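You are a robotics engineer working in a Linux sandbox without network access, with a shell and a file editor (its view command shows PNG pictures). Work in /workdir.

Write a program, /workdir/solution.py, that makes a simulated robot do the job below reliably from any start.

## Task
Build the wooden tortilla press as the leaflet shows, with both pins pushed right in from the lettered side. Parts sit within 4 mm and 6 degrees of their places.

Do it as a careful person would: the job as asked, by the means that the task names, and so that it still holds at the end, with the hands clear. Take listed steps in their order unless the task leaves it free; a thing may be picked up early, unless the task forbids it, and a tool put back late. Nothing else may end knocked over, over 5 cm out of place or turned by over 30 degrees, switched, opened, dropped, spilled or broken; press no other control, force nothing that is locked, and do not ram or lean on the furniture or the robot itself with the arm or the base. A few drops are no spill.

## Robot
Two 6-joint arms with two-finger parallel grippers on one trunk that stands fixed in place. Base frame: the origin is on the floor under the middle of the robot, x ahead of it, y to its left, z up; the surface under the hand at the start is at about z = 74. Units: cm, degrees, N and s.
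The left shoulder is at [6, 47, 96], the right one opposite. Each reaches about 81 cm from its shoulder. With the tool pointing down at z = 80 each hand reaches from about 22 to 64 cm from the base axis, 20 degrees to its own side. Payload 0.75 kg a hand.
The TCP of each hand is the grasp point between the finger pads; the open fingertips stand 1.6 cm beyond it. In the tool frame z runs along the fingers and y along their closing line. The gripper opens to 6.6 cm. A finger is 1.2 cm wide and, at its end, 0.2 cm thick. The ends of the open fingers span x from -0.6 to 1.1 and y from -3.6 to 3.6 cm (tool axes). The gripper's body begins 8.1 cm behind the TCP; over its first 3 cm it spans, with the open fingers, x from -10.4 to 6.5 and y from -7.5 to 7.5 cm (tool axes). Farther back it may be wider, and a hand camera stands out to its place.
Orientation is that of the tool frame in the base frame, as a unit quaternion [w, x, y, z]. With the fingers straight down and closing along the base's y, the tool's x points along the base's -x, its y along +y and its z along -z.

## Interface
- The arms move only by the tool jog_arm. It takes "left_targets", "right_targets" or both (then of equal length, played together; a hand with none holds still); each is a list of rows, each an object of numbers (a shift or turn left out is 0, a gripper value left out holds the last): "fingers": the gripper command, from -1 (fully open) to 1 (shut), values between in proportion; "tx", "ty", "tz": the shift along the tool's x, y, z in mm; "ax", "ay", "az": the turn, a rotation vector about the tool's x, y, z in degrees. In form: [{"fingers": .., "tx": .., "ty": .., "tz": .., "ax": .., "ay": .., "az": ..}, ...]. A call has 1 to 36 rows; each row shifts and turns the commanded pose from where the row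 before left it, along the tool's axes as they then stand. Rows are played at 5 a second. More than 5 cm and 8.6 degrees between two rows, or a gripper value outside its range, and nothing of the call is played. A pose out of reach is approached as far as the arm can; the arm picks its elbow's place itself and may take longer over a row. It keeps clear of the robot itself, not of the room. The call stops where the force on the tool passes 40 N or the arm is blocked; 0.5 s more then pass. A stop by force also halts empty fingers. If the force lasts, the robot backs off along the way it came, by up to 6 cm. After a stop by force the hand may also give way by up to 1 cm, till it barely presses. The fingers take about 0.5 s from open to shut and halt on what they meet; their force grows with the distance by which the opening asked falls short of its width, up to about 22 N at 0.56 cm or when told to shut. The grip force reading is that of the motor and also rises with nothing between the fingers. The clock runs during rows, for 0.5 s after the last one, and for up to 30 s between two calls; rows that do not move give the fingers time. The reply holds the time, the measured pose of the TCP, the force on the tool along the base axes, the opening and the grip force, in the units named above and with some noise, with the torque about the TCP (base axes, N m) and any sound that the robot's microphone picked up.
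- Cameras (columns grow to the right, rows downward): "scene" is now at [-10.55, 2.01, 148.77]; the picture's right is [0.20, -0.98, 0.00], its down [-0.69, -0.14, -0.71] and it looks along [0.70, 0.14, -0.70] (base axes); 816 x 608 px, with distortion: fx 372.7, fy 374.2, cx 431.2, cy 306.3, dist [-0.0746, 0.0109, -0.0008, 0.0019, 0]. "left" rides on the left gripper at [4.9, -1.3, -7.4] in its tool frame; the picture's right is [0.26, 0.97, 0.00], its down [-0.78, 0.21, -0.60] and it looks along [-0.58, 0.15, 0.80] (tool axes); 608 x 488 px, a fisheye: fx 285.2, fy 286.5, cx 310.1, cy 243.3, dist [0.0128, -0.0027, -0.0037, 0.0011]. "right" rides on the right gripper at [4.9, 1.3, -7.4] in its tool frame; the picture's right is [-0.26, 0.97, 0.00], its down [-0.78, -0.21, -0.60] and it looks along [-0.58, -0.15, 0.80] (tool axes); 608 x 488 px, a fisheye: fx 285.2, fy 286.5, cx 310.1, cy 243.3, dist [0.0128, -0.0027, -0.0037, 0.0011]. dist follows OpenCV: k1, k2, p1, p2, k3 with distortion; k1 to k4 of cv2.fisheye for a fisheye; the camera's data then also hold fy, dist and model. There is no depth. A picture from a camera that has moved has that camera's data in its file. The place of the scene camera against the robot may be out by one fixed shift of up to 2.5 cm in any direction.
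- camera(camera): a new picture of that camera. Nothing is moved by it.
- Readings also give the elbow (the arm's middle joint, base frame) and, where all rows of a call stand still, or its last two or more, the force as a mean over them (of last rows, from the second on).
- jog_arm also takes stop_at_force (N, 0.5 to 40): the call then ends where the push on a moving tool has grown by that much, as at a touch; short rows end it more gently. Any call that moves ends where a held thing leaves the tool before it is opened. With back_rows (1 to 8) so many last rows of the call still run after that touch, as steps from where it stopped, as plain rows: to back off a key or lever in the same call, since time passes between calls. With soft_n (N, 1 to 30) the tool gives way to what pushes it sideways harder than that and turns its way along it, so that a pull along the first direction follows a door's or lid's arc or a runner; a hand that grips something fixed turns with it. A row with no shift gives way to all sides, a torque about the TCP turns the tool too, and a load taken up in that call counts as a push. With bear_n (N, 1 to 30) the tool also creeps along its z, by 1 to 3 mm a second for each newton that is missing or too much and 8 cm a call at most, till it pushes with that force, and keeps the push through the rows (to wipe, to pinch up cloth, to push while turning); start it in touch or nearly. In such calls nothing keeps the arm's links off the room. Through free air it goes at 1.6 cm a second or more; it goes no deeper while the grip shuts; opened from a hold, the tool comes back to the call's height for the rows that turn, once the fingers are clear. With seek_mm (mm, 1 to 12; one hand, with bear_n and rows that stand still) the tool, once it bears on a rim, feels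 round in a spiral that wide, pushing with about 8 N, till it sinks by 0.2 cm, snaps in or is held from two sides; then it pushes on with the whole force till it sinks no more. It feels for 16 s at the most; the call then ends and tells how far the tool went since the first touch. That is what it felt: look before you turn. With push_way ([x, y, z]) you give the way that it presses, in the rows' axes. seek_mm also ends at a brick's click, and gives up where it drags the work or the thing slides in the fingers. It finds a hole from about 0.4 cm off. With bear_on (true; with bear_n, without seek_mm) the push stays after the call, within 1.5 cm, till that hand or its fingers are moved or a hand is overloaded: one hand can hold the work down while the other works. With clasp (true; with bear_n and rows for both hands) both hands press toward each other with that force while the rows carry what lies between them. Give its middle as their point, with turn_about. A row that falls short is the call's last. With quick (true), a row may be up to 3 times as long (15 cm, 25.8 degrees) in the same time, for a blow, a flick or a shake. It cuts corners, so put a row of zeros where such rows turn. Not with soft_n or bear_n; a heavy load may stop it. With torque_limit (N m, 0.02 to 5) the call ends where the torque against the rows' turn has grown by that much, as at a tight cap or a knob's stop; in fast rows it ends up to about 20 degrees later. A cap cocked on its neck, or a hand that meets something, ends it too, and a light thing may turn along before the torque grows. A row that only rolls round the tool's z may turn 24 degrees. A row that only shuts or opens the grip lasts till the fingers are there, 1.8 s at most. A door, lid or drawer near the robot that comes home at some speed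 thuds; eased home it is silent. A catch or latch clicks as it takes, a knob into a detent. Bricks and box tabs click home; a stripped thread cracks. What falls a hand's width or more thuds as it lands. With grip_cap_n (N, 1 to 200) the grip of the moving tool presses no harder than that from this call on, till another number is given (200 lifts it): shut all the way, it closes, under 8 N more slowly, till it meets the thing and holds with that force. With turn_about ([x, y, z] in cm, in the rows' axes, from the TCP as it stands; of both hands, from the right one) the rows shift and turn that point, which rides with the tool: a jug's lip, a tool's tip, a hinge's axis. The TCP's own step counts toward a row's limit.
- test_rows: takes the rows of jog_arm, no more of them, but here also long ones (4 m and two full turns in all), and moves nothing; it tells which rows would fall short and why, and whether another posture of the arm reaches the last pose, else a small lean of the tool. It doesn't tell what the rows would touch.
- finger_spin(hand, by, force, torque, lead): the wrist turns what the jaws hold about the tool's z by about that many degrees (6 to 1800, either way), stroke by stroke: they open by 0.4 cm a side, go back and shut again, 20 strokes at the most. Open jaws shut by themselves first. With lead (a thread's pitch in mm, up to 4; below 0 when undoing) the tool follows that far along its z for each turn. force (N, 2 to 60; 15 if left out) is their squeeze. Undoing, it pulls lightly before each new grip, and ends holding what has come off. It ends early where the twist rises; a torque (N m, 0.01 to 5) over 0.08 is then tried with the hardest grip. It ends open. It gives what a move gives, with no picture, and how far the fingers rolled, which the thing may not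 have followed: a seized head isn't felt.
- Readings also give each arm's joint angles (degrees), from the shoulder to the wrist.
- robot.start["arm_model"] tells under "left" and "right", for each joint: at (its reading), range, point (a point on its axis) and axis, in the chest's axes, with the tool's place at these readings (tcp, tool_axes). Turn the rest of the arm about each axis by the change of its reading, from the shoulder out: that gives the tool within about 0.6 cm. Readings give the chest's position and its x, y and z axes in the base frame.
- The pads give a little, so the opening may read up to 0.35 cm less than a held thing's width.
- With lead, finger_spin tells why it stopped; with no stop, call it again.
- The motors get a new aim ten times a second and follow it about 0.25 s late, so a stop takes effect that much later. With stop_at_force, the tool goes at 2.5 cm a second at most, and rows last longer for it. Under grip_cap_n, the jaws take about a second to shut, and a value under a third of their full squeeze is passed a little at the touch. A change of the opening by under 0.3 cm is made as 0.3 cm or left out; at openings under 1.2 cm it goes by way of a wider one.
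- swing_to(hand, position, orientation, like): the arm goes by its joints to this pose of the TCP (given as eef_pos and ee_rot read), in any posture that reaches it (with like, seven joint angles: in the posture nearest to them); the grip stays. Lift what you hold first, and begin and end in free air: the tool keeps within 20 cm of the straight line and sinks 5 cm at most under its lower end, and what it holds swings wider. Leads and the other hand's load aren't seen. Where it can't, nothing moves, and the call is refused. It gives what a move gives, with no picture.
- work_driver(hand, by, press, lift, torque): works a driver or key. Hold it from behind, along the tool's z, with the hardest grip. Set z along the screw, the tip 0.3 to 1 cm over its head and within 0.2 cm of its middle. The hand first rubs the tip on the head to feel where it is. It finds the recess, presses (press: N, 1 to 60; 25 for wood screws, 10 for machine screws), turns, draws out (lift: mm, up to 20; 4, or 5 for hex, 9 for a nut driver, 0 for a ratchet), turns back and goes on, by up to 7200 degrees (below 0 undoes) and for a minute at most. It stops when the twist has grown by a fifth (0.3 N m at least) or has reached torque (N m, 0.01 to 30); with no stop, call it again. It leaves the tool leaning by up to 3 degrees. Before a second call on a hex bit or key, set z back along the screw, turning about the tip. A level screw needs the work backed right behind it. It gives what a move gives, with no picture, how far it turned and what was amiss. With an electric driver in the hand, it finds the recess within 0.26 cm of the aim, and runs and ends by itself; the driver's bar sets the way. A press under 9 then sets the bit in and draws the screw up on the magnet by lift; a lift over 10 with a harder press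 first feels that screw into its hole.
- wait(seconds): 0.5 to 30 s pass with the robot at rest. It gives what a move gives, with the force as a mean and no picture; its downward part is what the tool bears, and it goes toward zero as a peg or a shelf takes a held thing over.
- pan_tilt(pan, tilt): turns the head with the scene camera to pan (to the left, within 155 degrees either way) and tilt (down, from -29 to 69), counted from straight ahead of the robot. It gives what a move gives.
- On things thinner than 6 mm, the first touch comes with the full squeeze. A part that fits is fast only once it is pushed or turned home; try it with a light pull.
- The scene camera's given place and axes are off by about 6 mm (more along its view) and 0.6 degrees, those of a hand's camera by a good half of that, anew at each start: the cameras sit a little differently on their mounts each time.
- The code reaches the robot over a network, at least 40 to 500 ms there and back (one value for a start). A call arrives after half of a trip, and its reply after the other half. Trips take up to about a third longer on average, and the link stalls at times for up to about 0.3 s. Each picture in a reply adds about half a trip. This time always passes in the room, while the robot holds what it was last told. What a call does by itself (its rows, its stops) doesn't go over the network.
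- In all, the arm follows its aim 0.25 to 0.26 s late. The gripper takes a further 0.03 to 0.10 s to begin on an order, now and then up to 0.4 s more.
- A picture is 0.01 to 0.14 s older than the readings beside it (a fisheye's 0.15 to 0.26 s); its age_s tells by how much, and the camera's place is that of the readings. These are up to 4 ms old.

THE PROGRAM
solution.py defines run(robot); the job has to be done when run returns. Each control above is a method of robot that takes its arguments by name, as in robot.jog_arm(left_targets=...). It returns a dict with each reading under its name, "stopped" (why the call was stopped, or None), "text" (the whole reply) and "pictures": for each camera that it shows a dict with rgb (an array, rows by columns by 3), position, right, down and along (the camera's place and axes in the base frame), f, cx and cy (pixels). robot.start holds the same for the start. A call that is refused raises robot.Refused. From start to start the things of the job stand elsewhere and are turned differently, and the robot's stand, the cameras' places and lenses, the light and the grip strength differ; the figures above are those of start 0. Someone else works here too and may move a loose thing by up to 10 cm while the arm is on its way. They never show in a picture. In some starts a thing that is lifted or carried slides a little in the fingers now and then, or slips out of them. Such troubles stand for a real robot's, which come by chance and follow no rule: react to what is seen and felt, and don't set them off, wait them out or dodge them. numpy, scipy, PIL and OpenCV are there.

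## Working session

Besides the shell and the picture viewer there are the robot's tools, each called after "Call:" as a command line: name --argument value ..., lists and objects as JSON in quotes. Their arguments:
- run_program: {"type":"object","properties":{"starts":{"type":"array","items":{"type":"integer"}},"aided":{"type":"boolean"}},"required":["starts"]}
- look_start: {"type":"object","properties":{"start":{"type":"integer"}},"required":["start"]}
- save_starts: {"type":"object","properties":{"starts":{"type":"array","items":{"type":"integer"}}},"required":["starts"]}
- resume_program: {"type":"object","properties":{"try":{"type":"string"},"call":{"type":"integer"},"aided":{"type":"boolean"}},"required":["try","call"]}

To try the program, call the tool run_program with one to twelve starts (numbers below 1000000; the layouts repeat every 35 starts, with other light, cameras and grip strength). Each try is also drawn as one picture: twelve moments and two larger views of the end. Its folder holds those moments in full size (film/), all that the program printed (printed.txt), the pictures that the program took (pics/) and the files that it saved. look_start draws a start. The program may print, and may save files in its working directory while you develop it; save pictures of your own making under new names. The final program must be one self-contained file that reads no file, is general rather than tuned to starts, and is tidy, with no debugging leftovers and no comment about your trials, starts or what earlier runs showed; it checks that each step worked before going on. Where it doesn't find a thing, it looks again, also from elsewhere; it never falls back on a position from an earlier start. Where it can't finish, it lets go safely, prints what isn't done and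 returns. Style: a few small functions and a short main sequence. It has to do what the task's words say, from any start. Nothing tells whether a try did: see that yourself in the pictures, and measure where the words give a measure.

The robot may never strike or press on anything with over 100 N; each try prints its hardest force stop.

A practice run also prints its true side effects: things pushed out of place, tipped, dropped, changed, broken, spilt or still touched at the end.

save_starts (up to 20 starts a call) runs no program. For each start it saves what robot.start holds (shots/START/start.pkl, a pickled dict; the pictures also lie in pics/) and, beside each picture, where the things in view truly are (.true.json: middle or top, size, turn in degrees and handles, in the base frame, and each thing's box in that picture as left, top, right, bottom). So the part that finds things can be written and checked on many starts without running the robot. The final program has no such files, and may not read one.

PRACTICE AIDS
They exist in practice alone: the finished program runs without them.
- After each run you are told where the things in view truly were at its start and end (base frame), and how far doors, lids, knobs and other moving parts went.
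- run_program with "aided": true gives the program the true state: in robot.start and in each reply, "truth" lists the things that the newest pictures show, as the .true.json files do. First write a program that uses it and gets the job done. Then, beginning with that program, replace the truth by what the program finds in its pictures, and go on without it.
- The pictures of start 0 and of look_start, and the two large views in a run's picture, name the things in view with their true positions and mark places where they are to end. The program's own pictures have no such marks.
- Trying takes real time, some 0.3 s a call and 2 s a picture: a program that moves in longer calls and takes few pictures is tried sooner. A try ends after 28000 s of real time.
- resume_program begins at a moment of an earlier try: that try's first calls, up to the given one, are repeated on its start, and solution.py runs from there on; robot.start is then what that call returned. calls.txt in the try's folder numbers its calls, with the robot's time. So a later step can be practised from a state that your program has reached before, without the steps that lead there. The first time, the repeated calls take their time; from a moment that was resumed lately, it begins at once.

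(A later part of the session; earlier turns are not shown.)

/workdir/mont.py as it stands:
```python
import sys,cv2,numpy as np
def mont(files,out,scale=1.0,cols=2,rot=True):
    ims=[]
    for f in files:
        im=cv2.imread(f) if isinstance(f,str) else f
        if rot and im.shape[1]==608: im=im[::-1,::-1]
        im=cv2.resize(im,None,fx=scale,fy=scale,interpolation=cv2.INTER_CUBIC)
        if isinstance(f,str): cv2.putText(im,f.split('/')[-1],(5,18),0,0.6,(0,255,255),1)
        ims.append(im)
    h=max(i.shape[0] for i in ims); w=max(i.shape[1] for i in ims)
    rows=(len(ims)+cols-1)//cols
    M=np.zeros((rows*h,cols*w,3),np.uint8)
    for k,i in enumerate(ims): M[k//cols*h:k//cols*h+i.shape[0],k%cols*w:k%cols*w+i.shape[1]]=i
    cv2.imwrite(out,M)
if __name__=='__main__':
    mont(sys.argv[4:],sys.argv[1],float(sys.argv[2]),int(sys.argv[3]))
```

```bash
cd /workdir; cat sl.py; cat dbg.py; python3 sl.py 024_start105 | cut -c1-220 | tail -90
```

```text
import sys,re
# short log: drops good fits and merges reach lines; 'top' keeps only the main events
f=sys.argv[1]; t0=float(sys.argv[2]) if len(sys.argv)>2 else 0; t1=float(sys.argv[3]) if len(sys.argv)>3 else 1e9
out=[]
for l in open(f+'/log.txt'):
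    l=l.rstrip(); w=l.split()
    try:
        if not t0<=float(w[0])<=t1: continue
    except: pass
    if len(w)<2 or w[1]=='rival' or w[1]=='mount' or 'offsets' in l or w[1]=='CHECKPOINT': continue
    if 'top' in sys.argv and w[1] in('pic','reach','at','true','vantage','slip','gripped','lag','label','plan','find'): continue
    if w[1]=='pic':
        sc=float(re.search(r' (-?\d+\.\d\d) n ',l).group(1))
        if sc>=0.68 and 'all' not in sys.argv: continue
        l=l.split(' sd ')[0]
    if w[1]=='reach' and out and 'reach' in out[-1]: out[-1]+=' '+w[2]; continue
    l=re.sub(r' +',' ',l).replace('[ ','[')[:190]
    if not out or out[-1].split()[1:]!=l.split()[1:]: out.append(l)
print('\n'.join(out))
import numpy as np,cv2,pickle,os,sys,time
np.set_printoptions(precision=2,suppress=True,linewidth=200)
S=None; N=[0]; T0=time.time(); TRUTH=[]; NOW=[0.]; SAVE=True; REC=[]
def log(*a):
    with open('log.txt','a') as f: print('%6.1f'%NOW[0],*[('%.2f'%x if isinstance(x,(float,np.floating)) else x) for x in a],file=f)
def start(robot):
    global S
    S=type('S',(),sys._getframe(1).f_globals); os.makedirs('d',exist_ok=True)
def truth(r):
    global TRUTH,PREV
    PREV=TRUTH; TRUTH=r.get('truth') or []; return r
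PREV=[]
def true_rel(world,things):
    # true middles in the true base's frame, less the believed ones' seats
    al=TRUTH+PREV; b=[t for t in al if 'base' in t['name']]
    if not b: return ''
    B=S.on_table(b[0]['centre'][0],b[0]['centre'][1],b[0]['yaw'])
    if B[:3,0]@world.base.pose()[:3,0]<0: B=B@S.about('z',180)
    out=[]
    for th in things:
        m=S.put(th.pose(),[th.shape.middle])[0]; c=[t for t in al if th.kind.split()[0] in t['name'] and 'rest' not in t['name']]
        if not c: continue
        t=min(c,key=lambda t:np.linalg.norm(m-t['centre']))
        if np.linalg.norm(m-t['centre'])>2.5: continue
        p=S.put(np.linalg.inv(B),[t['centre']])[0]; q=S.put(np.linalg.inv(world.base.pose()),[m])[0]
        out.append('%s %.2f %.2f %.2f (e %.2f %.2f %.2f) y%.0f t%s'%(th.kind[:2],*p,*(q-p),(t['yaw']-S.heading(B)+45)%90-45,t['tilt']))
    return ' | '.join(out)
def true_pose(t):
    n=t['name']; x,y,z=t['centre']; T=S.on_table(x,y,t['yaw'])
    for k in('base','short','tall','plate','lever','leaflet','pin rest'):
        if k in n:
            T[2,3]=z-t['size'][2]/2
            if k=='plate': T=T@S.pose((1.7,0,0))
            if k=='leaflet': T=T@S.about('z',90)@S.pose((-9.65,0,0))
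            return k+' post'*(k in('short','tall')),T
    if n=='wooden pin': T=T@S.about('z',90)@S.pose((-3.65,0,0)); T[2,3]=z; return 'pin',T
    return None,None
def seed(world,r,lying):
    for t in r['truth']:
        k,T=true_pose(t); free=[x for x in world.things if x.kind==k and x.anchor is None]
        if free: free[0].settle(T,lying(0.5,2))
def flush():
    if REC:
        v=REC.pop(); im=v.im
        if im.shape[1]==2*608: im=np.ascontiguousarray(im[::-1,::-1])
        for i,t in enumerate(v.notes): cv2.putText(im,t,(5,25+25*i),0,0.8,(0,255,255),2)
        cv2.imwrite('d/%03d.jpg'%v.n,im,[1,88])
def view(v):
    flush(); v.n=N[0]; N[0]+=1; v.notes=['%d t=%.0f'%(v.n,NOW[0])]; REC.append(v)
    v.im=cv2.resize((255*(v.picture.data['rgb'][...,::-1]/255.)**0.7).astype(np.uint8),None,fx=2,fy=2,interpolation=cv2.INTER_CUBIC)
def dots(v,shape,T,others,col):
    for p in (v.picture.outline(shape,T,others)[0]+.5)*2-.5: cv2.circle(v.im,(int(p[0]*8),int(p[1]*8)),9,col,-1,cv2.LINE_AA,3)
def fitted(v,thing,T,error,cov,score,enough):
    o=v.others(thing); dots(v,thing.shape,T@S.pose6(error),o,(0,255,0) if score>=enough else (0,0,255))
    if score<enough: dots(v,thing.shape,T,o,(255,128,0))
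    v.notes.append('%s %.2f'%(thing.kind,score))
    log('      pic',v.n,thing.kind,score,'n',len(v.picture.outline(thing.shape,T,o)[0]),'e',error,'sd',np.sqrt(np.diag(cov)))
    if SAVE: pickle.dump(dict(data=v.picture.data,table=v.picture.table_colour,kind=thing.kind,T=T,error=error,score=score,prior=sys._getframe(1).f_locals.get('prior'),
        others=[(next((k for k,s in S.SHAPES.items() if s is sh),None) or sh.corners[0][1]*-2,U) for sh,U in o]),open('d/%03d_%d.pkl'%(v.n,len(v.notes)-1),'wb')) if score<0.8 else None
    flush(); REC.append(v)
def moved(arm,r):
    NOW[0]=r['time']
    if r['stopped']: log('STOPPED',r['stopped'],r[arm.name+'_contact_force'])
    s=[l for l in r['text'].split('\n') if any(w in l for w in('sound','thud','click','heard','microphone'))]
    if s: log('SOUND',s)
    arm.force=np.array(r[arm.name+'_contact_force'])
def finish(world):
    flush()
    for a in world.arms: log(a.name,'offsets',world.belief.x[a.offsets],np.sqrt(np.diag(world.belief.P))[a.offsets],'bias',a.bias.ravel())
    log('real s',time.time()-T0)
def followed(arm,last,free):
    e=arm.q-last
    if abs(e).max()>1.2 or np.linalg.norm(arm.force)>28: log('    lag',arm.name,e,'F',arm.force,'q',np.round(arm.q))
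def state(ins):
    B=ins.base.pose(); a,b=ins.miss(); e=S.six(np.linalg.inv(ins.target(0))@ins.arm.load.pose())
    off=(S.put(ins.arm.load.pose(),ins.noses)-S.put(ins.target(0),ins.noses))[0]@B[:3,:3]
    g=[s.offset(S.HOLES[s.kind])[:2] for s in ins.seat.meets[:3]]
    if TRUTH: log('    true',true_rel(ins.arm.world,[ins.arm.load]+[s.part for s in ins.seat.meets[:3]]))
    log('    at',off,np.round(e[3:],1),'base',np.r_[B[:2,3],S.heading(B)],*g,'F',np.round(ins.arm.force))
def inspected(world):
    log('INSPECT',*['%s %.2f'%(s.name.replace(' ','').replace('post',''),s.fault()) for s in world.seats if s.part])
    if TRUTH: log('    true',true_rel(world,world.seated()))
def seated(world,seat,goal):
    B=np.linalg.inv(world.base.pose()); T=B@seat.part.pose()
    log('SEATED',seat.name,T[:3,3]-goal[:3,3],np.round(S.six(np.linalg.inv(goal)@T)[3:],1),'base',np.r_[world.base.pose()[:2,3],S.heading(world.base.pose())])
    if TRUTH: log('    true',true_rel(world,[seat.part]+[s.part for s in seat.meets[:3]]))
def tapped(arm,end,thing):
    log('    at tap',(arm.pose()-end)[:3,3]@(thing.carrier or thing).pose()[:3,:3],'F',np.round(arm.force))
def checkpoint(world):
    r=world.robot; world.robot=None
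    for a in world.arms: a.robot=None
    def plain(o):
        return {k:v for k,v in o.__dict__.items() if k not in('belief','world','shape','carrier','load','part','tools','cost','robot','meets')}
    obj=world.things+world.arms
    st=dict(x=world.belief.x,P=world.belief.P,things=[plain(t) for t in world.things],arms=[plain(a) for a in world.arms],
        carriers=[None if t.carrier is None else obj.index(t.carrier) for t in world.things],parts=[None if s.part is None else obj.index(s.part) for s in world.seats],
        world={k:v for k,v in world.__dict__.items() if isinstance(v,(np.ndarray,float,int))})
    world.robot=r
    for a in world.arms: a.robot=r
    q=np.round(np.r_[world.arms[0].q,world.arms[1].q],2)
    os.makedirs('/workdir/tmp/ck',exist_ok=True); pickle.dump(st,open('/workdir/tmp/ck/%s_%.1f.pkl'%(os.getcwd().split('start')[-1],NOW[0]),'wb')); log('CHECKPOINT')
def restore(robot):
    import glob
    t=robot.start['time']
    if t<1: return None
    fs=glob.glob('/workdir/tmp/ck/%s_*.pkl'%os.getcwd().split('start')[-1]); f=min(fs,key=lambda f:abs(float(f[:-4].split('_')[-1])-t)); st=pickle.load(open(f,'rb'))
    NOW[0]=t; log('restored',f)
    st0=robot.start; r=robot.wait(seconds=0.5); r['pictures']={c:robot.camera(camera=c)['pictures'][c] for c in('left','right')}
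    class Shim:
        start=r
    w=S.World(Shim); w.robot=robot; obj=w.things+w.arms
    for o,d in zip(obj,st['things']+st['arms']): o.__dict__.update(d)
    for a in w.arms: a.robot=robot; a.read(r)
    for t,c in zip(w.things,st['carriers']): t.carrier=None if c is None else obj[c]
    for s,p in zip(w.seats,st['parts']): s.part=None if p is None else obj[p]
    w.belief.x,w.belief.P=st['x'],st['P']; w.__dict__.update(st['world'])
    if os.path.exists('/workdir/tmp/reset'):
        w.base.settle(S.flat(w.base.pose()),S.lying(0.3,1))
        for s in w.seats:
            if s.part: s.part.settle(w.base.pose()@s.at,S.PLAY[s.kind],w.base)
    return w
def nearest_truth(kind,T):
    best=None
    for t in TRUTH:
        k,U=true_pose(t)
        if k==kind:
            m=S.SHAPES[k].middle; d=(S.put(T,[m])-S.put(U,[m]))[0]; a=S.heading(T)-S.heading(U); per=180 if k in('base','pin rest') or 'post' in k else 360
            r=np.r_[d,(a+per/2)%per-per/2]
            if best is None or np.linalg.norm(d)<np.linalg.norm(best[:3]): best=r
    return best
def found(view,thing,best):
    if not best: return log('  find',thing.kind,'nothing')
    best=sorted(best,key=lambda b:-b[0]); m=thing.shape.middle; p=lambda T:S.put(T,[m])[0]
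    far=[b[0] for b in best if np.linalg.norm(p(b[1])-p(best[0][1]))>3]
    log('  find',thing.kind,best[0][0],'next',far[0] if far else 0.,'at',np.round(p(best[0][1]),1),'up %.1f'%best[0][1][2,2],'yaw %.0f'%S.heading(best[0][1]),'err',nearest_truth(thing.kind,best[0][1]))Traceback (most recent call last):
  File "/workdir/sl.py", line 5, in <module>
    for l in open(f+'/log.txt'):
             ~~~~^^^^^^^^^^^^^^
FileNotFoundError: [Errno 2] No such file or directory: '024_start105/log.txt'
```

```bash
cd /workdir; python3 sl.py runs/024_start105 0 2000 top | cut -c1-200 | head -60
```

```text
 0.0 left mount 0.91 [0.56 -0.18 -0.19 -0.03 0.01 0.02]
 0.0 right mount 0.92 [-0.15 0.31 0.33 0.03 -0. -0.02]
 78.7 onward 6.71
 78.7 hop tall post right 0.47 inf [42.9 5.93] [42.9 -14.07] [-0. -0.36 9.17 -19.61 -19.61 -88.44]
 141.1 onward 7.68
 141.1 drag base left [-11. 0. 3.2 0. -0. 180. ] [56.99 16.81 -80.56] [38.99 10.81 -95.56] 11
 204.1 dragged [0.02 -0.26 -0. -0. -0.01 1.12]
 210.7 hop pin left 2.16 9 [49.45 -6.11] [61.45 21.89] [-0.75 0.23 0.87 -14.65 -29.83 3.93]
 264.8 choose short post 1 0.00 left [31.95 29.99 74. ] [-0.4 0. 6.2 0. -0. 180. ] [-9.4 3.15 7.4 0. -0. 0. ]
 329.8 SEATED short post 1 [-0.16 -0.05 0.01] [0.3 -0.9 1.9] base [38.77 10.77 -94.68]
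 335.1 choose short post 2 0.00 left [52.87 33.51 74. ] [0.4 0. 6.2 0. -0. 0. ] [-9.4 -3.15 7.4 0. -0. 0. ]
 373.9 CAUGHT short post 2 2.80
 376.6 edge in -1
 390.2 CAUGHT short post 2 0.80
 400.3 TROUBLE short post 2 sticks
 405.9 SEATED short post 2 [-2.92 0. 0. ] [0. 0. 0.] base [38.84 10.89 -94.85]
 411.0 poke short post 2 [-2.92 0. -0. ] ('left', array([-16.38, -15.2 , -93.66]))
 491.1 INSPECT short1 0.60 short2 1.05
 491.1 SEATED short post 2 [0.26 0.18 -0. ] [-1.9 0.5 -4.1] base [38.79 5.54 -90.49]
 497.4 poke short post 1 [-0.24 0.03 -0.02] ('left', array([-15.71, -15.65, -89.65]))
 519.3 STOPPED stopped in row 5 (left hand): the held thing left the tool; the commanded pose is now the measured one [0.9, -0.5, -0.7]
 519.3 TROUBLE the left arm was stopped: stopped in row 5 (left hand): the held thing left the tool; the commanded pose is now the measured one
 527.9 choose tall post 1 0.01 right [43.13 -14.17 74. ] [0.4 0. 9.03 0. -5. 0. ] [9.4 3.15 10.23 7.85 -0. 179.83]
 580.8 SEATED tall post 1 [-0.03 0.04 -0.04] [-0.2 0.4 0.5] base [38.7 5.5 -89.35]
 587.1 poke short post 1 [-0.24 0.04 -0. ] ('left', array([-15.45, -15.77, -88.41]))
 611.7 SEATED short post 1 [0.02 -0.01 -0.02] [0. 0.2 -0.7] base [38.6 5.62 -89.25]
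 617.2 choose tall post 2 0.00 right [30.07 -13.75 74. ] [0.4 0. 9. 0. -0. 0. ] [9.4 -3.15 10.2 0. -0. 180. ]
 669.0 SEATED tall post 2 [-0.02 -0.03 -0.02] [0. 0. 0.1] base [38.65 5.49 -89.28]
 675.4 choose plate 0.11 left [44.77 50.13 73.99] [-1.09 0. 4.2 -23.49 0. 178.46] [-1.09 0. 7. -23.49 0. 178.46]
 729.4 CAUGHT plate 7.50
 751.5 CAUGHT plate 4.70
 821.7 TROUBLE the plate has turned in the fingers
 851.2 poke short post 2 [-2.74 0.02 -0. ] ('left', array([-15.32, -15.54, -88.25]))
 924.5 INSPECT short1 0.37 short2 6.86 tall1 0.25 tall2 0.29
 924.5 SEATED short post 2 [-2.75 0.01 -0. ] [0. 0. 0.] base [38.6 5.54 -89.27]
 930.6 poke short post 2 [-2.75 0.01 -0. ] ('left', array([-15.35, -15.68, -88.28]))
1001.1 INSPECT short1 0.35 short2 6.86 tall1 0.26 tall2 0.28
1001.1 SEATED short post 2 [-2.75 0.01 -0. ] [-0. -0. -0.] base [38.59 5.54 -89.21]
1007.1 poke short post 2 [-2.75 0.01 -0. ] ('left', array([-15.33, -15.71, -88.27]))
1075.9 INSPECT short1 0.34 short2 6.86 tall1 0.24 tall2 0.28
1075.9 SEATED short post 2 [-2.75 0.01 -0. ] [-0. -0. -0.] base [38.6 5.55 -89.2 ]
1081.8 TROUBLE short post 2 does not go home
1081.8 real s 1652.86
```

View /workdir/runs/024_start105/film.png

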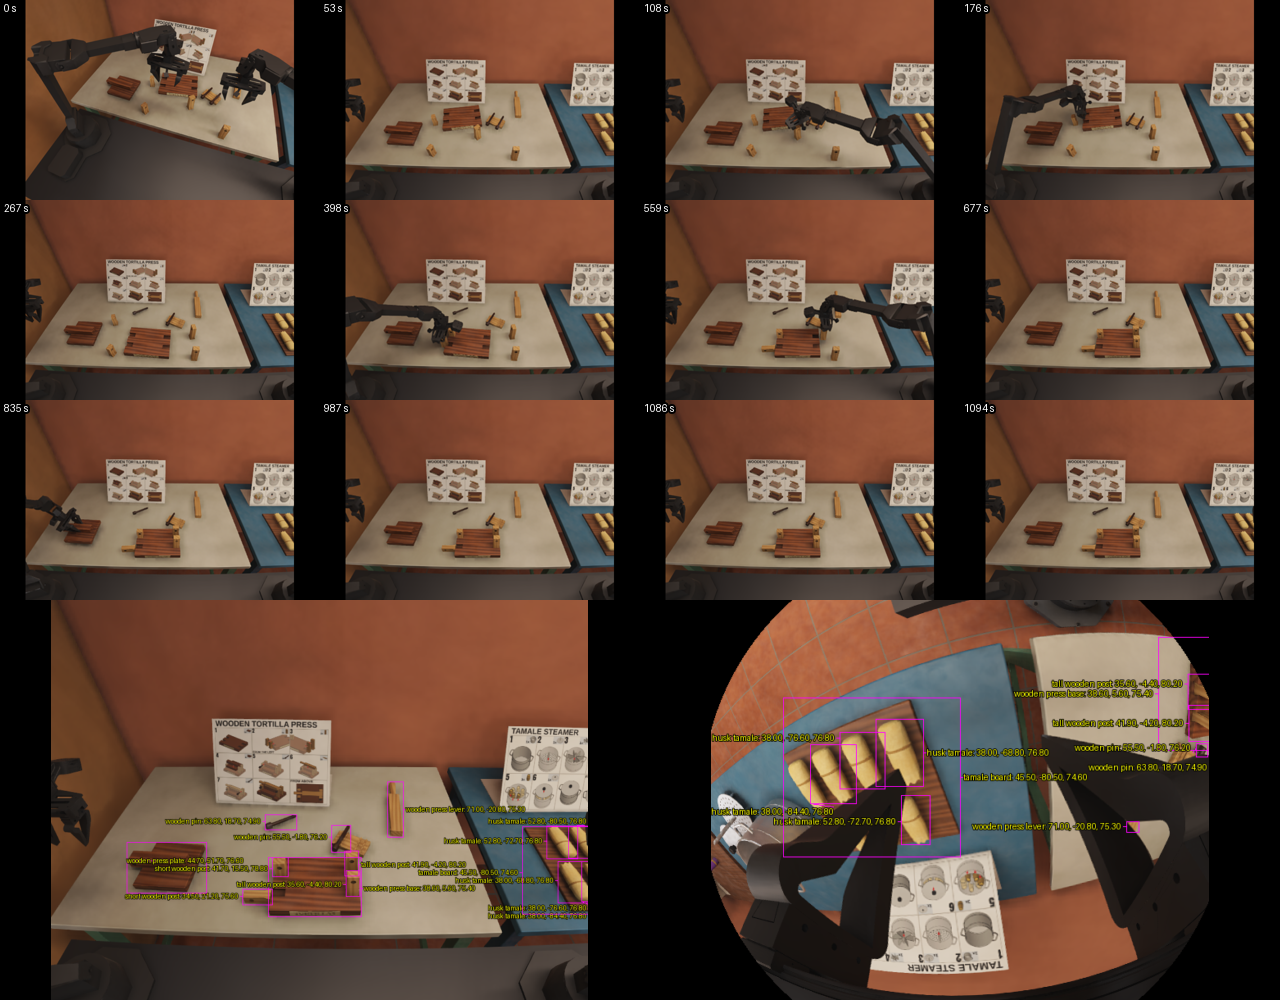

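```bash
cd /workdir; python3 sl.py runs/024_start105 355 530 all | cut -c1-200 | grep -v "reach" | head -130
```

```text
 356.0 gripped short post 2.12 2.20
 358.3 pic 44 short post 0.70 n 131 e [-0.04 0.04 0. 0.1 0.33 -0.14]
 358.3 pic 44 short post 0.70 n 131 e [-0.04 0.04 0. 0.09 0.28 -0.15]
 364.9 pic 45 base 0.88 n 114 e [0.11 0.01 0.06 0.01 -0.03 0.24]
 364.9 pic 45 short post 0.85 n 131 e [0.02 0. -0.02 -0.14 -0.23 0.18]
 364.9 true sh -15.17 -3.33 5.10 (e -0.08 0.24 -0.04) y0 t1
 364.9 at [-5.43 0.07 0.11] [0.3 -0.3 -0.4] base [38.79 10.71 -94.4 ] F [1. -2. 3.]
 368.7 pic 46 base 0.84 n 142 e [-0.1 0.01 0.02 -0.07 -0.01 -0.35]
 368.7 pic 46 short post 0.86 n 131 e [-0. -0. -0.01 -0.06 -0.08 0.01]
 368.7 true sh -14.06 -3.34 5.10 (e -0.05 0.09 -0.12) y1 t0
 368.7 at [-4.32 -0.1 0.03] [-0. 0.1 0.3] base [38.82 10.78 -94.71] F [-5. 4. 1.]
 370.9 pic 47 base 0.82 n 142 e [-0.05 0.05 0.01 -0.16 0.06 -0.25]
 370.9 pic 47 short post 0.84 n 131 e [-0. -0. -0.01 -0.06 -0. 0.02]
 370.9 true sh -14.07 -3.24 5.00 (e 0.00 0.06 -0.09) y0 t0
 370.9 at [-4.28 -0.03 -0.04] [0.1 0.2 0.2] base [38.87 10.8 -94.94] F [-5. 4. -0.]
 373.9 pic 48 base 0.82 n 198 e [0.06 -0.02 0.02 -0.06 -0.03 0.13]
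 373.9 pic 48 short post 0.86 n 128 e [-0.01 -0. 0.01 0.02 0.01 -0.15]
 373.9 true sh -13.17 -3.26 5.00 (e -0.04 0.12 -0.10) y1 t1
 373.9 at [-3.43 -0. -0.05] [-0.3 0.6 0.2] base [38.86 10.77 -94.83] F [-6. 7. 1.]
 373.9 CAUGHT short post 2 2.80
 376.6 pic 49 base 0.81 n 157 e [-0.03 0.02 0.04 -0.06 0.09 -0.12]
 376.6 pic 49 short post 0.85 n 131 e [0. 0. 0. 0.03 -0.04 -0.04]
 376.6 true sh -13.87 -3.22 5.10 (e -0.04 0.06 -0.16) y1 t0
 376.6 at [-4.11 -0.01 -0.01] [0.2 -0. 0.2] base [38.88 10.78 -94.93] F [6. -5. -3.]
 376.6 edge in -1
 384.7 pic 50 base 0.84 n 187 e [0. 0. 0. -0.09 -0.06 0.21]
 384.7 pic 50 short post 0.87 n 128 e [-0. -0. 0. -0.02 0.04 -0.07]
 384.7 true sh -13.37 -3.28 5.10 (e 0.02 0.07 -0.08) y1 t0
 384.7 at [-3.55 -0.05 0.07] [0.2 0.1 0.3] base [38.88 10.78 -94.77] F [-4. 4. 1.]
 387.4 pic 51 base 0.83 n 206 e [0.02 -0.02 -0.02 -0.04 -0.02 -0.09]
 387.4 pic 51 short post 0.85 n 127 e [-0.01 -0.01 0.01 -0.01 0.03 -0.11]
 387.4 true sh -12.87 -3.23 5.00 (e -0.06 0.07 -0.12) y1 t1
 387.4 at [-3.15 -0.02 -0.07] [-0.2 0.4 0.1] base [38.87 10.77 -94.83] F [-6. 5. -0.]
 390.2 pic 52 base 0.83 n 215 e [0.03 -0.01 0.03 0.06 -0.03 0.02]
 390.2 pic 52 short post 0.83 n 124 e [-0. -0. -0.01 -0.06 0.07 -0.1 ]
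 390.2 true sh -12.17 -3.17 5.00 (e -0.06 0.03 -0.14) y1 t1
 390.2 at [-2.45 -0.02 -0.09] [-0.4 0.5 0.2] base [38.86 10.76 -94.81] F [-4. 5. -1.]
 390.2 CAUGHT short post 2 0.80
 392.8 pic 53 base 0.84 n 208 e [-0.14 -0.01 -0.01 -0.04 0.06 -0.01]
 392.8 pic 53 short post 0.85 n 126 e [0. -0. -0. -0.06 -0.01 0.02]
 392.8 true sh -12.67 -3.22 5.00 (e 0.04 0.06 -0.12) y0 t0
 392.8 at [-2.83 -0.01 -0.07] [-0. 0.1 -0.6] base [38.87 10.84 -94.83] F [5. -5. -4.]
 395.5 pic 54 base 0.84 n 216 e [0.03 0.01 0. 0.03 0.01 0.08]
 395.5 pic 54 short post 0.83 n 124 e [0. 0. -0. -0.02 0.01 -0.06]
 395.5 true sh -12.26 -3.28 5.00 (e 0.03 0.15 -0.12) y1 t1
 395.5 at [-2.46 -0.01 -0.07] [-0.5 0.5 -0. ] base [38.87 10.82 -94.77] F [-5. 7. -0.]
 395.5 CAUGHT short post 2 0.80
 398.1 pic 55 base 0.83 n 205 e [-0.07 -0.05 -0. -0.11 0.02 -0.1 ]
 398.1 pic 55 short post 0.84 n 126 e [-0. 0. -0. 0.01 0.09 0.13]
 398.1 true sh -12.67 -3.22 5.00 (e 0.03 0.06 -0.15) y0 t0
 398.1 at [-2.84 -0. -0.1 ] [-0. 0.1 -0.2] base [38.85 10.86 -94.84] F [4. -5. -4.]
 400.3 TROUBLE short post 2 sticks
 405.9 pic 56 base 0.87 n 256 e [-0.04 -0. -0. 0.07 0.03 0.01]
 405.9 pic 56 short post 0.65 n 128 e [-1.45 0.01 -0.42 0.29 -4.15 0.64]
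 405.9 pic 56 short post 0.90 n 33 e [-0.02 0.02 -0.01 0.17 0.06 -0.46]
 405.9 SEATED short post 2 [-2.92 0. 0. ] [0. 0. 0.] base [38.84 10.89 -94.85]
 405.9 true sh -12.67 -3.22 5.00 (e -0.05 0.07 -0.15) y0 t0
 411.0 pic 57 base 0.92 n 445 e [0.03 -0.14 0.14 0.06 0.03 0.16]
 411.0 label -1 1.33 0.44
 411.0 pic 57 pin rest 0.93 n 141 e [-0.01 0.03 -0.03 0.01 -0.03 -0.08]
 411.0 pic 57 plate 0.88 n 502 e [-0. 0.05 -0.11 -0.07 -0.04 -0.01]
 411.0 pic 57 lever 0.90 n 231 e [-0.02 -0. -0.03 0.03 -0.01 -0.02]
 411.0 pic 57 tall post 0.90 n 178 e [0.01 -0.01 -0. 0.01 -0.01 0.03]
 411.0 pic 57 pin 0.95 n 119 e [0. 0.01 -0. -0. 0.01 0.02]
 411.0 pic 57 tall post 0.91 n 209 e [0.01 -0. -0.01 -0.03 -0.01 -0.01]
 411.0 pic 57 pin 0.94 n 116 e [0.01 0. -0.01 0. 0.02 0.02]
 411.0 poke short post 2 [-2.92 0. -0. ] ('left', array([-16.38, -15.2 , -93.66]))
 419.9 pic 58 base 0.89 n 317 e [-0.14 0.09 -0. -0.05 0.09 0. ]
 419.9 pic 58 short post 0.68 n 126 e [-0.33 -0.01 -0.31 0.34 -13.09 -0.51]
 419.9 pic 58 short post 0.90 n 97 e [-0.01 -0.04 0.01 -0.05 0.17 -0.36]
 424.9 lag left [1.53 -1.53 -0.18 0.48 0.67 0.08] F [-6.2 9.4 26.4] q [-21. 28. 110. -32. 39. 95.]
 426.6 lag left [1.54 -1.45 -0.1 0.38 0.08 -0.21] F [-5.9 10.7 29.1] q [-21. 28. 110. -33. 39. 95.]
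 428.5 lag left [1.57 -1.26 -0.14 0.38 -0.24 -0.31] F [-6. 11.8 31. ] q [-20. 28. 110. -33. 38. 95.]
 430.2 lag left [1.72 -1.09 -0.14 0.26 -0.22 -0.21] F [-1.5 12. 28.5] q [-20. 28. 110. -33. 38. 95.]
 431.9 lag left [2.25 -0.65 -0.23 0.17 0.07 0.09] F [-4. 15.2 30.3] q [-20. 28. 110. -33. 39. 95.]
 434.0 lag left [-0.72 1.61 0.47 0.15 -0.28 -0.51] F [1.8 3.3 2.8] q [-23. 34. 111. -35. 35. 98.]
 437.5 lag left [-0.92 1.78 0.11 0.55 -0.35 -0.58] F [-4. 5.7 2.7] q [-24. 34. 110. -35. 35. 96.]
 437.5 at tap [0.19 -0.78 -1.22] F [-4. 6. 3.]
 440.4 at tap [-0.61 0.49 -0.58] F [-1. 10. 14.]
 443.0 at tap [-0.46 0.78 -0.37] F [2. 8. 15.]
 445.6 lag left [-1.36 1.82 -0.11 0.42 -0.03 -0.31] F [-4.2 3. 3.1] q [-29. 35. 108. -34. 35. 92.]
 445.6 at tap [0.49 -0.93 -1.19] F [-4. 3. 3.]
 448.7 lag left [-1.56 1.8 -0.27 0.89 -0.22 -1.02] F [-4.6 2.7 2.3] q [-30. 36. 107. -34. 35. 90.]
 448.7 at tap [0.56 -0.84 -1.17] F [-5. 3. 2.]
 453.7 pic 59 base 0.16 n 331 e [-0.1 0.34 0.17 -0.01 0.06 2.23]
 453.7 pic 59 base 0.59 n 331 e [4.73 0.4 0.02 -0.18 -0.76 4.17]
 453.7 pic 59 base 0.72 n 331 e [5.31 0.45 -0.01 -0.06 0.1 4.19]
 453.7 pic 59 short post 0.27 n 119 e [2.19 -0.12 -0.03 -2.31 0.13 -0.57]
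 453.7 pic 59 short post 0.88 n 112 e [0.05 -0.07 -0.08 -0.16 0.34 -0.49]
 453.7 vantage left [29.24 11.9 87.53 -6.02 -22.47 -29.59]
 462.4 lag left [-1.4 -0.17 0.29 -0.75 -0.29 0.81] F [3.7 -6.2 -1.4] q [-63. 22. 106. 19. 34. -49.]
 462.4 pic 60 base 0.87 n 336 e [0.16 0. 0.04 0.05 -0.15 0.35]
 462.4 pic 60 short post 0.45 n 126 e [2.87 -0.15 0.05 -4.64 0.44 1.67]
 462.4 vantage left [36.11 15.95 87.53 -15.04 -19.6 -73.93]
 469.6 lag left [-0.14 1.9 0.15 -0.7 0.11 0.22] F [-4.5 4. 1. ] q [-39. 26. 103. -25. 36. 50.]
 469.6 pic 61 base 0.88 n 302 e [-0.05 0.01 0.02 -0.12 0.11 0.06]
 469.6 pic 61 short post 0.45 n 162 e [0.32 -1.13 -0.1 5.98 1.55 5.26]
 469.6 pic 61 short post 0.90 n 108 e [0.08 -0.1 -0.04 -0.14 0.53 -0.94]
 475.2 vantage right [28.8 2.19 87.4 3.01 -22.87 14.8 ]
 482.7 pic 62 base 0.93 n 335 e [0.03 -0.18 0.08 -0.17 0.05 0.44]
 482.7 pic 62 short post 0.67 n 35 e [3.18 0.18 -0. -1.94 0.48 -4.1 ]
 482.7 vantage right [41.05 -3.36 87.41 21.04 -16.14 103.41]
 491.1 pic 63 base 0.88 n 370 e [-0.02 0.14 -0.01 0.2 0.14 -0.21]
 491.1 pic 63 short post 0.38 n 127 e [-0.13 0.1 -0.19 3.67 3.09 3.44]
 491.1 pic 63 short post 0.93 n 89 e [0.03 0.05 0.03 0.27 -0.15 0.04]
 491.1 INSPECT short1 0.60 short2 1.05
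 491.1 true sh -10.00 3.20 4.80 (e -0.04 -0.02 0.03) y-1 t0
 491.1 SEATED short post 2 [0.26 0.18 -0. ] [-1.9 0.5 -4.1] base [38.79 5.54 -90.49]
 491.1 true
 497.4 pic 64 base 0.93 n 392 e [-0.01 -0.01 0.06 0.08 -0.03 -0.15]
 497.4 label -1 1.39 0.46
 497.4 pic 64 pin rest 0.93 n 140 e [-0.02 0.02 -0.02 0.01 -0.03 0.02]
 497.4 pic 64 plate 0.87 n 502 e [-0.03 0.03 -0.09 -0.06 -0.01 0.04]
 497.4 pic 64 lever 0.91 n 229 e [-0.01 -0.01 -0.02 0.03 -0.01 -0. ]
 497.4 pic 64 tall post 0.93 n 177 e [-0. 0. -0. 0.01 -0.02 -0.04]
 497.4 pic 64 pin 0.95 n 119 e [0. 0.02 -0. -0. 0.01 -0. ]
 497.4 pic 64 tall post 0.92 n 209 e [0.01 -0.01 -0.01 -0.03 -0. -0.01]
 497.4 pic 64 pin 0.93 n 116 e [0.01 0. -0.01 0. 0.02 0.02]
 497.4 poke short post 1 [-0.24 0.03 -0.02] ('left', array([-15.71, -15.65, -89.65]))
 506.1 lag left [-1.41 1.59 -0.14 0.21 -0.31 -0.79] F [2.6 -0.8 2.7] q [-31. 38. 90. -26. 46. 73.]
 506.1 pic 65 base 0.82 n 347 e [-0.03 0.03 -0. -0.04 0.01 0.04]
 506.1 pic 65 short post 0.87 n 90 e [-0.07 -0.04 -0.03 -0.79 0.26 -0.65]
 506.1 pic 65 short post 0.29 n 64 e [0.06 -0.17 0.06 -0.91 1.41 -0.38]
 519.3 STOPPED stopped in row 5 (left hand): the held thing left the tool; the commanded pose is now the measured one [0.9, -0.5, -0.7]
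 519.3 TROUBLE the left arm was stopped: stopped in row 5 (left hand): the held thing left the tool; the commanded pose is now the measured one
 523.4 lag left [1.91 -0.89 0.28 0.73 -0.39 -0.05] F [0.3 -0.4 -4.9] q [-26. 37. 92. -25. 44. 74.]
 527.9 lag left [2.7 -0.41 1.4 -0.77 -0.74 1.31] F [5. 2.3 1.7] q [22. -9. 103. -3. 87. 19.]
 527.9 pic 66 base 0.92 n 393 e [-0.01 -0.28 0. 0.05 -0.07 1.13]
 527.9 label -1 1.42 0.46
 527.9 pic 66 pin rest 0.92 n 140 e [0.05 -0.13 0.01 -0.01 -0.04 0.02]
```

```bash
cd /workdir; cat m.sh; SC=0.5 COLS=2 ./m.sh 024_start105 52 56 58 59
```

```text
#!/bin/bash
# m.sh RUN n n n ... -> tmp/v.jpg
r=$1; shift; fs=""; for n in "$@"; do fs="$fs runs/$r/d/$(printf %03d $n).jpg"; done
python3 mont.py tmp/v.jpg ${SC:-0.6} ${COLS:-2} $fs
```

View /workdir/tmp/v.jpg

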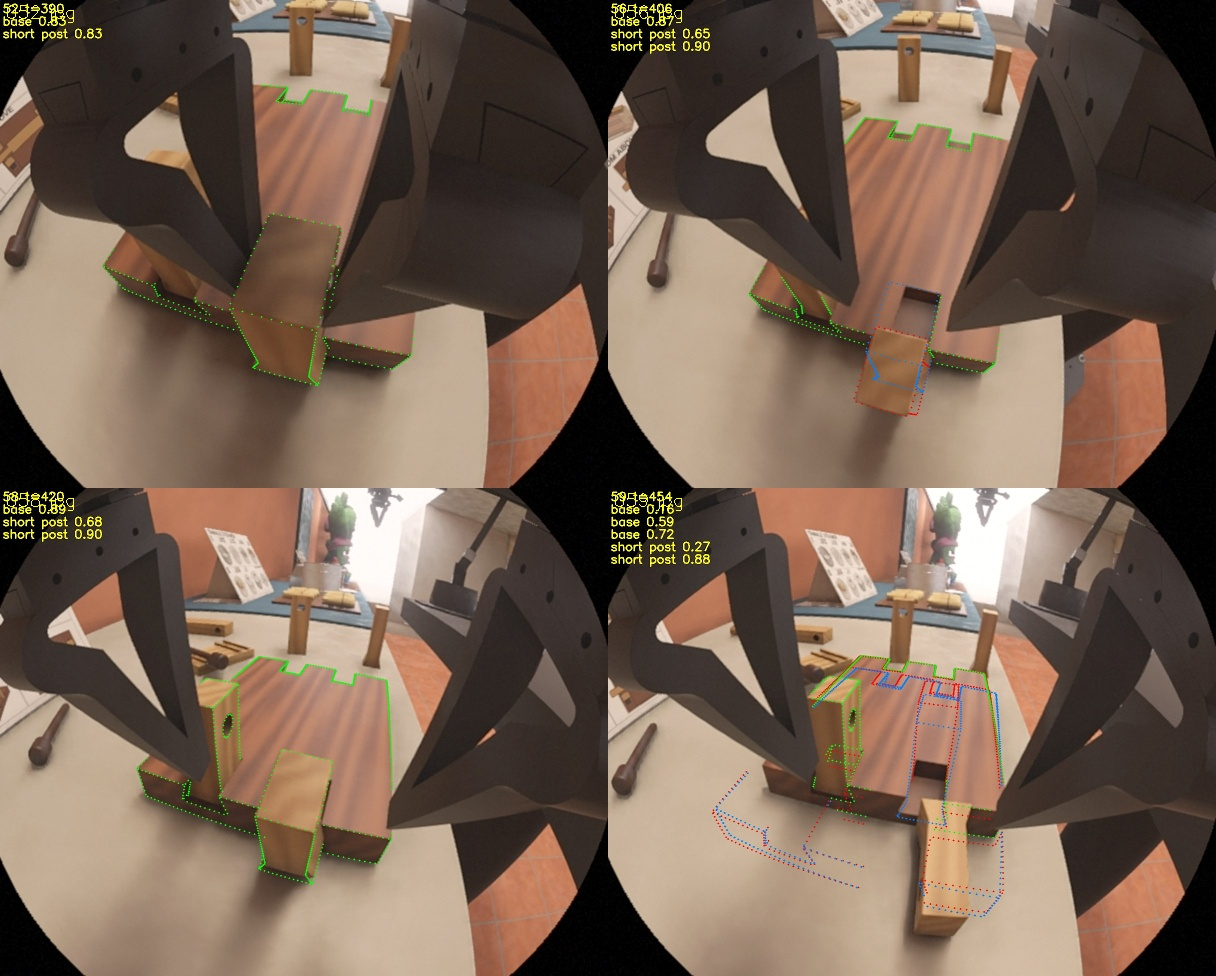

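```bash
cd /workdir; grep -hE "CAUGHT (short|tall)|TROUBLE (short|tall)" runs/02[234]_start*/log.txt | awk '{$1="";print}' | sort | uniq -c; grep -h "choose" runs/02[234]_start*/log.txt | grep -c post;  python3 sl.py runs/024_start98 0 2000 | grep -vE "reach|pic|lag|label|vantage" | awk '/choose short post 2/{f=1} /choose tall post 1/{f=0} f' | cut -c1-150 | head -120
```

```text
      2  CAUGHT short post 1 0.80
      5  CAUGHT short post 1 2.80
     11  CAUGHT short post 2 0.80
     19  CAUGHT short post 2 2.80
      8  CAUGHT tall post 1 2.80
      1  CAUGHT tall post 2 0.80
      3  CAUGHT tall post 2 2.80
      5  TROUBLE short post 2 does not go home
      2  TROUBLE short post 2 does not go in
      3  TROUBLE short post 2 sticks
141
 258.9 choose short post 2 0.00 left [35.51 42.56 74. ] [0.4 0. 6.2 0. -0. 0. ] [-9.4 -3.15 7.4 0. -0. 0. ]
 278.3 gripped short post 2.14 2.20
 285.4 true sh -15.11 -3.01 4.90 (e 0.02 0.14 -0.02) y0 t0
 285.4 at [-5.3 0.29 -0.07] [0.1 0.3 0.5] base [40.54 20.86 -101.51] F [2. 0. 4.]
 287.6 true sh -14.24 -3.23 5.10 (e 0.07 0.12 -0.14) y0 t0
 287.6 at [-4.37 0.04 0.01] [0.1 0.1 0.3] base [40.54 20.87 -101.55] F [6. -3. -4.]
 290.5 true sh -13.32 -3.24 5.00 (e 0.09 0.11 -0.08) y1 t0
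 290.5 at [-3.44 0.01 -0.03] [-0.4 0.1 0.7] base [40.55 20.87 -101.58] F [-6. 6. -0.]
 290.5 CAUGHT short post 2 2.80
 292.9 true sh -14.00 -3.39 4.90 (e 0.09 0.17 -0.10) y-1 t0
 292.9 at [-4.13 -0.07 -0.15] [-0. 0.3 -0.4] base [40.54 20.86 -101.61] F [6. -4. -3.]
 296.2 true sh -14.04 -3.19 5.10 (e 0.06 0.10 -0.14) y-1 t0
 296.2 at [-4.19 0.06 0.01] [0. 0. -0.4] base [40.53 20.88 -101.62] F [1. 0. -6.]
 296.2 edge in -1
 304.3 true sh -13.55 -3.14 5.20 (e 0.14 -0.07 -0.15) y-1 t0
 304.3 at [-3.62 -0.06 0.1 ] [0.3 0.1 -0.1] base [40.52 20.88 -101.42] F [-2. 2. 1.]
 306.8 true sh -13.37 -3.01 5.20 (e 0.07 -0.15 -0.16) y0 t0
 306.8 at [-3.51 -0.01 0.09] [-0.1 0.2 0.7] base [40.52 20.87 -101.4 ] F [-4. 6. -1.]
 306.8 CAUGHT short post 2 2.80
 309.1 true sh -13.84 -3.20 5.00 (e 0.07 -0.13 -0.15) y-1 t0
 309.1 at [-3.98 -0.19 -0.1 ] [-0.2 0.1 -0.2] base [40.53 20.86 -101.36] F [4. -2. -1.]
 315.2 true sh -14.08 -3.04 5.20 (e 0.05 -0.10 -0.16) y-1 t0
 315.2 at [-4.23 0. 0.09] [-0. 0.1 0. ] base [40.49 20.85 -101.39] F [-6. 1. 1.]
 315.2 edge in 1
 323.6 true sh -13.27 -2.99 5.00 (e 0.10 -0.16 -0.14) y-1 t0
 323.6 at [-3.38 0.01 -0.09] [-0. 0. 0.] base [40.48 20.86 -101.44] F [6. -3. -6.]
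 325.8 true sh -13.29 -2.89 5.00 (e 0.16 -0.27 -0.12) y-1 t0
 325.8 at [-3.35 -0.01 -0.07] [-0.1 0.3 -0.1] base [40.44 20.83 -101.11] F [-4. 4. -6.]
 325.8 CAUGHT short post 2 2.80
 328.2 true sh -13.16 -3.07 5.00 (e -0.02 -0.08 -0.15) y-1 t0
 328.2 at [-3.37 0.01 -0.1 ] [0. -0.1 -0.7] base [40.43 20.91 -101.2 ] F [7. -6. -6.]
 334.5 true sh -13.96 -3.12 5.00 (e -0.03 -0.05 -0.10) y-1 t0
 334.5 at [-4.2 -0.03 -0.05] [-0.2 0.2 -0.2] base [40.41 20.97 -101.08] F [5. -2. -5.]
 337.4 true sh -13.25 -3.09 5.10 (e -0.03 -0.06 -0.10) y1 t1
 337.4 at [-3.49 -0.01 0.05] [-0.2 0.2 0.8] base [40.4 20.97 -101.06] F [-6. 5. 1.]
 337.4 CAUGHT short post 2 2.80
 340.0 true sh -13.96 -3.12 5.30 (e 0.02 -0.02 -0.11) y0 t0
 340.0 at [-4.13 0. 0.24] [-0.1 -0.1 0.1] base [40.42 20.97 -101.02] F [6. -3. -4.]
 344.6 true sh -13.98 -3.02 5.10 (e 0.00 -0.07 -0.08) y0 t0
 344.6 at [-4.17 0.06 0.07] [0. -0.2 0.3] base [40.39 20.99 -101.03] F [1. -1. -5.]
 344.6 edge in 1
 353.1 true sh -13.25 -3.09 5.10 (e -0.00 -0.07 -0.14) y0 t0
 353.1 at [-3.46 -0. 0.01] [0. 0.1 0.5] base [40.39 20.98 -101.12] F [6. -1. -5.]
 355.5 true sh -13.55 -3.14 5.10 (e 0.27 -0.02 -0.01) y0 t0
 355.5 at [-3.51 -0.02 0.14] [-0.1 0.5 0.3] base [40.38 20.84 -100.93] F [-4. 2. -4.]
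 355.5 CAUGHT short post 2 2.80
 358.0 true sh -13.96 -3.12 5.20 (e 0.03 0.01 -0.10) y0 t1
 358.0 at [-4.14 0.04 0.15] [0. 0.3 0.1] base [40.38 20.83 -100.97] F [7. -3. -4.]
 363.9 true sh -14.18 -3.06 5.20 (e 0.06 -0.01 -0.13) y0 t0
 363.9 at [-4.33 0.08 0.12] [0. 0.2 0. ] base [40.38 20.79 -100.84] F [0. -0. 1.]
 365.9 true sh -14.18 -3.06 5.20 (e 0.09 -0.17 -0.30) y0 t0
 365.9 at [-4.29 -0.08 -0.05] [0. -0. -0.1] base [40.41 20.78 -100.77] F [2. 0. 2.]
 365.9 edge in -1
 373.9 true sh -13.33 -3.20 5.20 (e -0.01 0.04 -0.10) y0 t1
 373.9 at [-3.55 -0.02 0.15] [-0. 0.2 -0. ] base [40.36 20.79 -100.64] F [-5. 4. 2.]
 376.3 true sh -13.33 -3.20 5.10 (e 0.07 0.05 -0.11) y1 t1
 376.3 at [-3.47 -0.02 0.04] [-0.3 0.2 0.5] base [40.34 20.79 -100.59] F [-7. 5. 0.]
 376.3 CAUGHT short post 2 2.80
 378.7 true sh -14.06 -3.14 5.30 (e 0.03 0.11 -0.12) y1 t0
 378.7 at [-4.22 0.12 0.23] [-0.1 -0.1 0.2] base [40.35 20.77 -100.56] F [5. -3. -4.]
 383.4 true sh -14.06 -3.14 5.30 (e -0.01 -0.01 -0.27) y1 t0
 383.4 at [-4.26 -0. 0.08] [0. -0.1 -0. ] base [40.35 20.77 -100.53] F [-4. 2. 1.]
 386.1 true sh -13.24 -3.18 5.10 (e -0.02 0.03 -0.14) y1 t1
 386.1 at [-3.46 -0.01 0.01] [-0.2 0.1 0.7] base [40.33 20.77 -100.58] F [-6. 5. 1.]
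 386.1 CAUGHT short post 2 2.80
 388.6 true sh -13.98 -3.02 5.20 (e -0.01 0.04 -0.09) y1 t0
 388.6 at [-4.2 0.17 0.16] [0. 0.1 0.3] base [40.33 20.75 -100.63] F [6. -3. -5.]
 392.3 TROUBLE short post 2 does not go in
 414.0 choose short post 2 0.00 left [32.28 40.27 74. ] [0.4 0. 6.2 0. -0. 0. ] [-9.4 -3.15 7.4 0. -0. 0. ]
 431.6 gripped short post 2.14 2.20
 440.4 true sh -15.14 -3.35 4.90 (e -0.01 0.09 -0.16) y1 t0
 440.4 at [-5.33 -0.12 -0.21] [-0.2 -0.3 1. ] base [40.31 20.67 -100.53] F [1. -1. 3.]
 443.8 true sh -14.26 -3.18 5.10 (e 0.03 0.07 -0.16) y1 t0
 443.8 at [-4.43 0.04 -0.01] [-0. -0. 0.4] base [40.3 20.67 -100.63] F [6. -2. -3.]
 446.6 true sh -13.33 -3.20 5.10 (e 0.07 0.05 -0.09) y1 t0
 446.6 at [-3.48 -0. 0.06] [-0.1 0.2 0.8] base [40.33 20.6 -100.64] F [-5. 5. -1.]
 446.6 CAUGHT short post 2 2.80
 449.1 true sh -13.84 -3.20 5.00 (e 0.02 0.01 -0.16) y0 t0
 449.1 at [-4.02 -0.05 -0.11] [-0.1 -0.1 0.1] base [40.33 20.59 -100.69] F [6. -3. -4.]
 452.4 true sh -14.06 -3.14 5.10 (e 0.08 0.01 -0.11) y0 t0
 452.4 at [-4.18 0.02 0.04] [0.1 0. -0.3] base [40.32 20.57 -100.73] F [-1. 0. -4.]
 452.4 edge in -1
 460.5 true sh -13.37 -3.07 5.20 (e 0.05 -0.10 -0.14) y-1 t0
 460.5 at [-3.52 -0.01 0.11] [0.2 0.1 0.3] base [40.29 20.57 -100.49] F [-3. 2. 0.]
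 462.9 true sh -13.37 -3.07 5.10 (e 0.10 -0.10 -0.11) y0 t0
 462.9 at [-3.48 -0.01 0.04] [0.1 0.2 0.7] base [40.29 20.57 -100.46] F [-6. 6. 1.]
 462.9 CAUGHT short post 2 2.80
 465.3 true sh -14.14 -3.31 4.90 (e 0.08 -0.09 -0.12) y-1 t1
 465.3 at [-4.26 -0.27 -0.17] [-0.4 0. 0.1] base [40.29 20.56 -100.5 ] F [4. -3. -2.]
 471.2 true sh -14.09 -2.99 5.20 (e 0.08 -0.11 -0.16) y-1 t0
 471.2 at [-4.21 0.05 0.09] [0.2 -0.1 -0.1] base [40.32 20.54 -100.44] F [-0. -0. 1.]
 475.8 true sh -14.09 -2.99 5.20 (e 0.03 -0.16 -0.32) y-1 t0
 475.8 at [-4.26 -0.01 -0.07] [-0. -0. -0.2] base [40.3 20.54 -100.44] F [7. -2. -5.]
 475.8 edge in 1
 484.2 true sh -13.22 -3.28 5.10 (e -0.03 0.14 -0.15) y0 t0
 484.2 at [-3.45 -0. -0. ] [-0.1 0.2 0. ] base [40.3 20.53 -100.55] F [4. -1. -6.]
 486.7 true sh -13.22 -3.28 5.10 (e -0.03 0.12 -0.14) y1 t0
 486.7 at [-3.46 -0.01 0.01] [-0. 0.2 0.5] base [40.32 20.53 -100.46] F [-2. 3. -2.]
 486.7 CAUGHT short post 2 2.80
 489.1 true sh -13.92 -3.32 5.20 (e -0.02 0.08 -0.11) y0 t0
 489.1 at [-4.14 -0.09 0.14] [-0. 0. -0.] base [40.3 20.52 -100.53] F [6. -2. -3.]
 494.9 true sh -14.02 -3.34 5.00 (e -0.01 0.11 -0.17) y0 t1
 494.9 at [-4.24 -0.1 -0.12] [-0.5 0.1 -0.1] base [40.28 20.53 -100.49] F [-4. 2. 1.]
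 497.0 true sh -14.14 -3.26 5.00 (e 0.05 0.10 -0.10) y0 t0
 497.0 at [-4.3 -0.01 -0.05] [-0.1 0.2 0.2] base [40.3 20.52 -100.4 ] F [7. -3. -4.]
 499.8 true sh -13.22 -3.28 5.10 (e -0.05 0.15 -0.10) y1 t1
 499.8 at [-3.49 -0. 0.05] [-0.4 0.4 0.8] base [40.3 20.52 -100.44] F [-5. 6. 0.]
 499.8 CAUGHT short post 2 2.80
 502.5 true sh -13.92 -3.32 5.20 (e -0.01 0.11 -0.10) y0 t0
 502.5 at [-4.14 -0.06 0.15] [0.1 0.1 0.1] base [40.3 20.51 -100.46] F [7. -3. -3.]
 508.4 true sh -14.02 -3.34 5.20 (e -0.03 0.14 -0.14) y0 t0
 508.4 at [-4.25 -0.05 0.11] [-0. 0. -0.2] base [40.29 20.51 -100.45] F [-0. -1. 3.]
 513.0 true sh -14.12 -3.36 5.00 (e 0.04 0.16 -0.09) y0 t0
 513.0 at [-4.28 -0.05 -0.04] [-0.1 0.1 0.2] base [40.3 20.51 -100.43] F [-5. 2. 2.]
 513.0 edge in 1
 521.6 true sh -13.31 -3.30 5.10 (e 0.04 0.15 -0.10) y0 t0
 521.6 at [-3.48 0. 0.05] [0. 0.1 0.2] base [40.29 20.51 -100.53] F [6. -0. -5.]
 524.1 true sh -13.49 -2.99 5.10 (e 0.21 -0.16 -0.11) y-1 t0
 524.1 at [-3.48 -0.02 0.04] [-0.4 0.2 0.4] base [40.26 20.48 -100.23] F [-5. 5. 2.]
 524.1 CAUGHT short post 2 2.80
```

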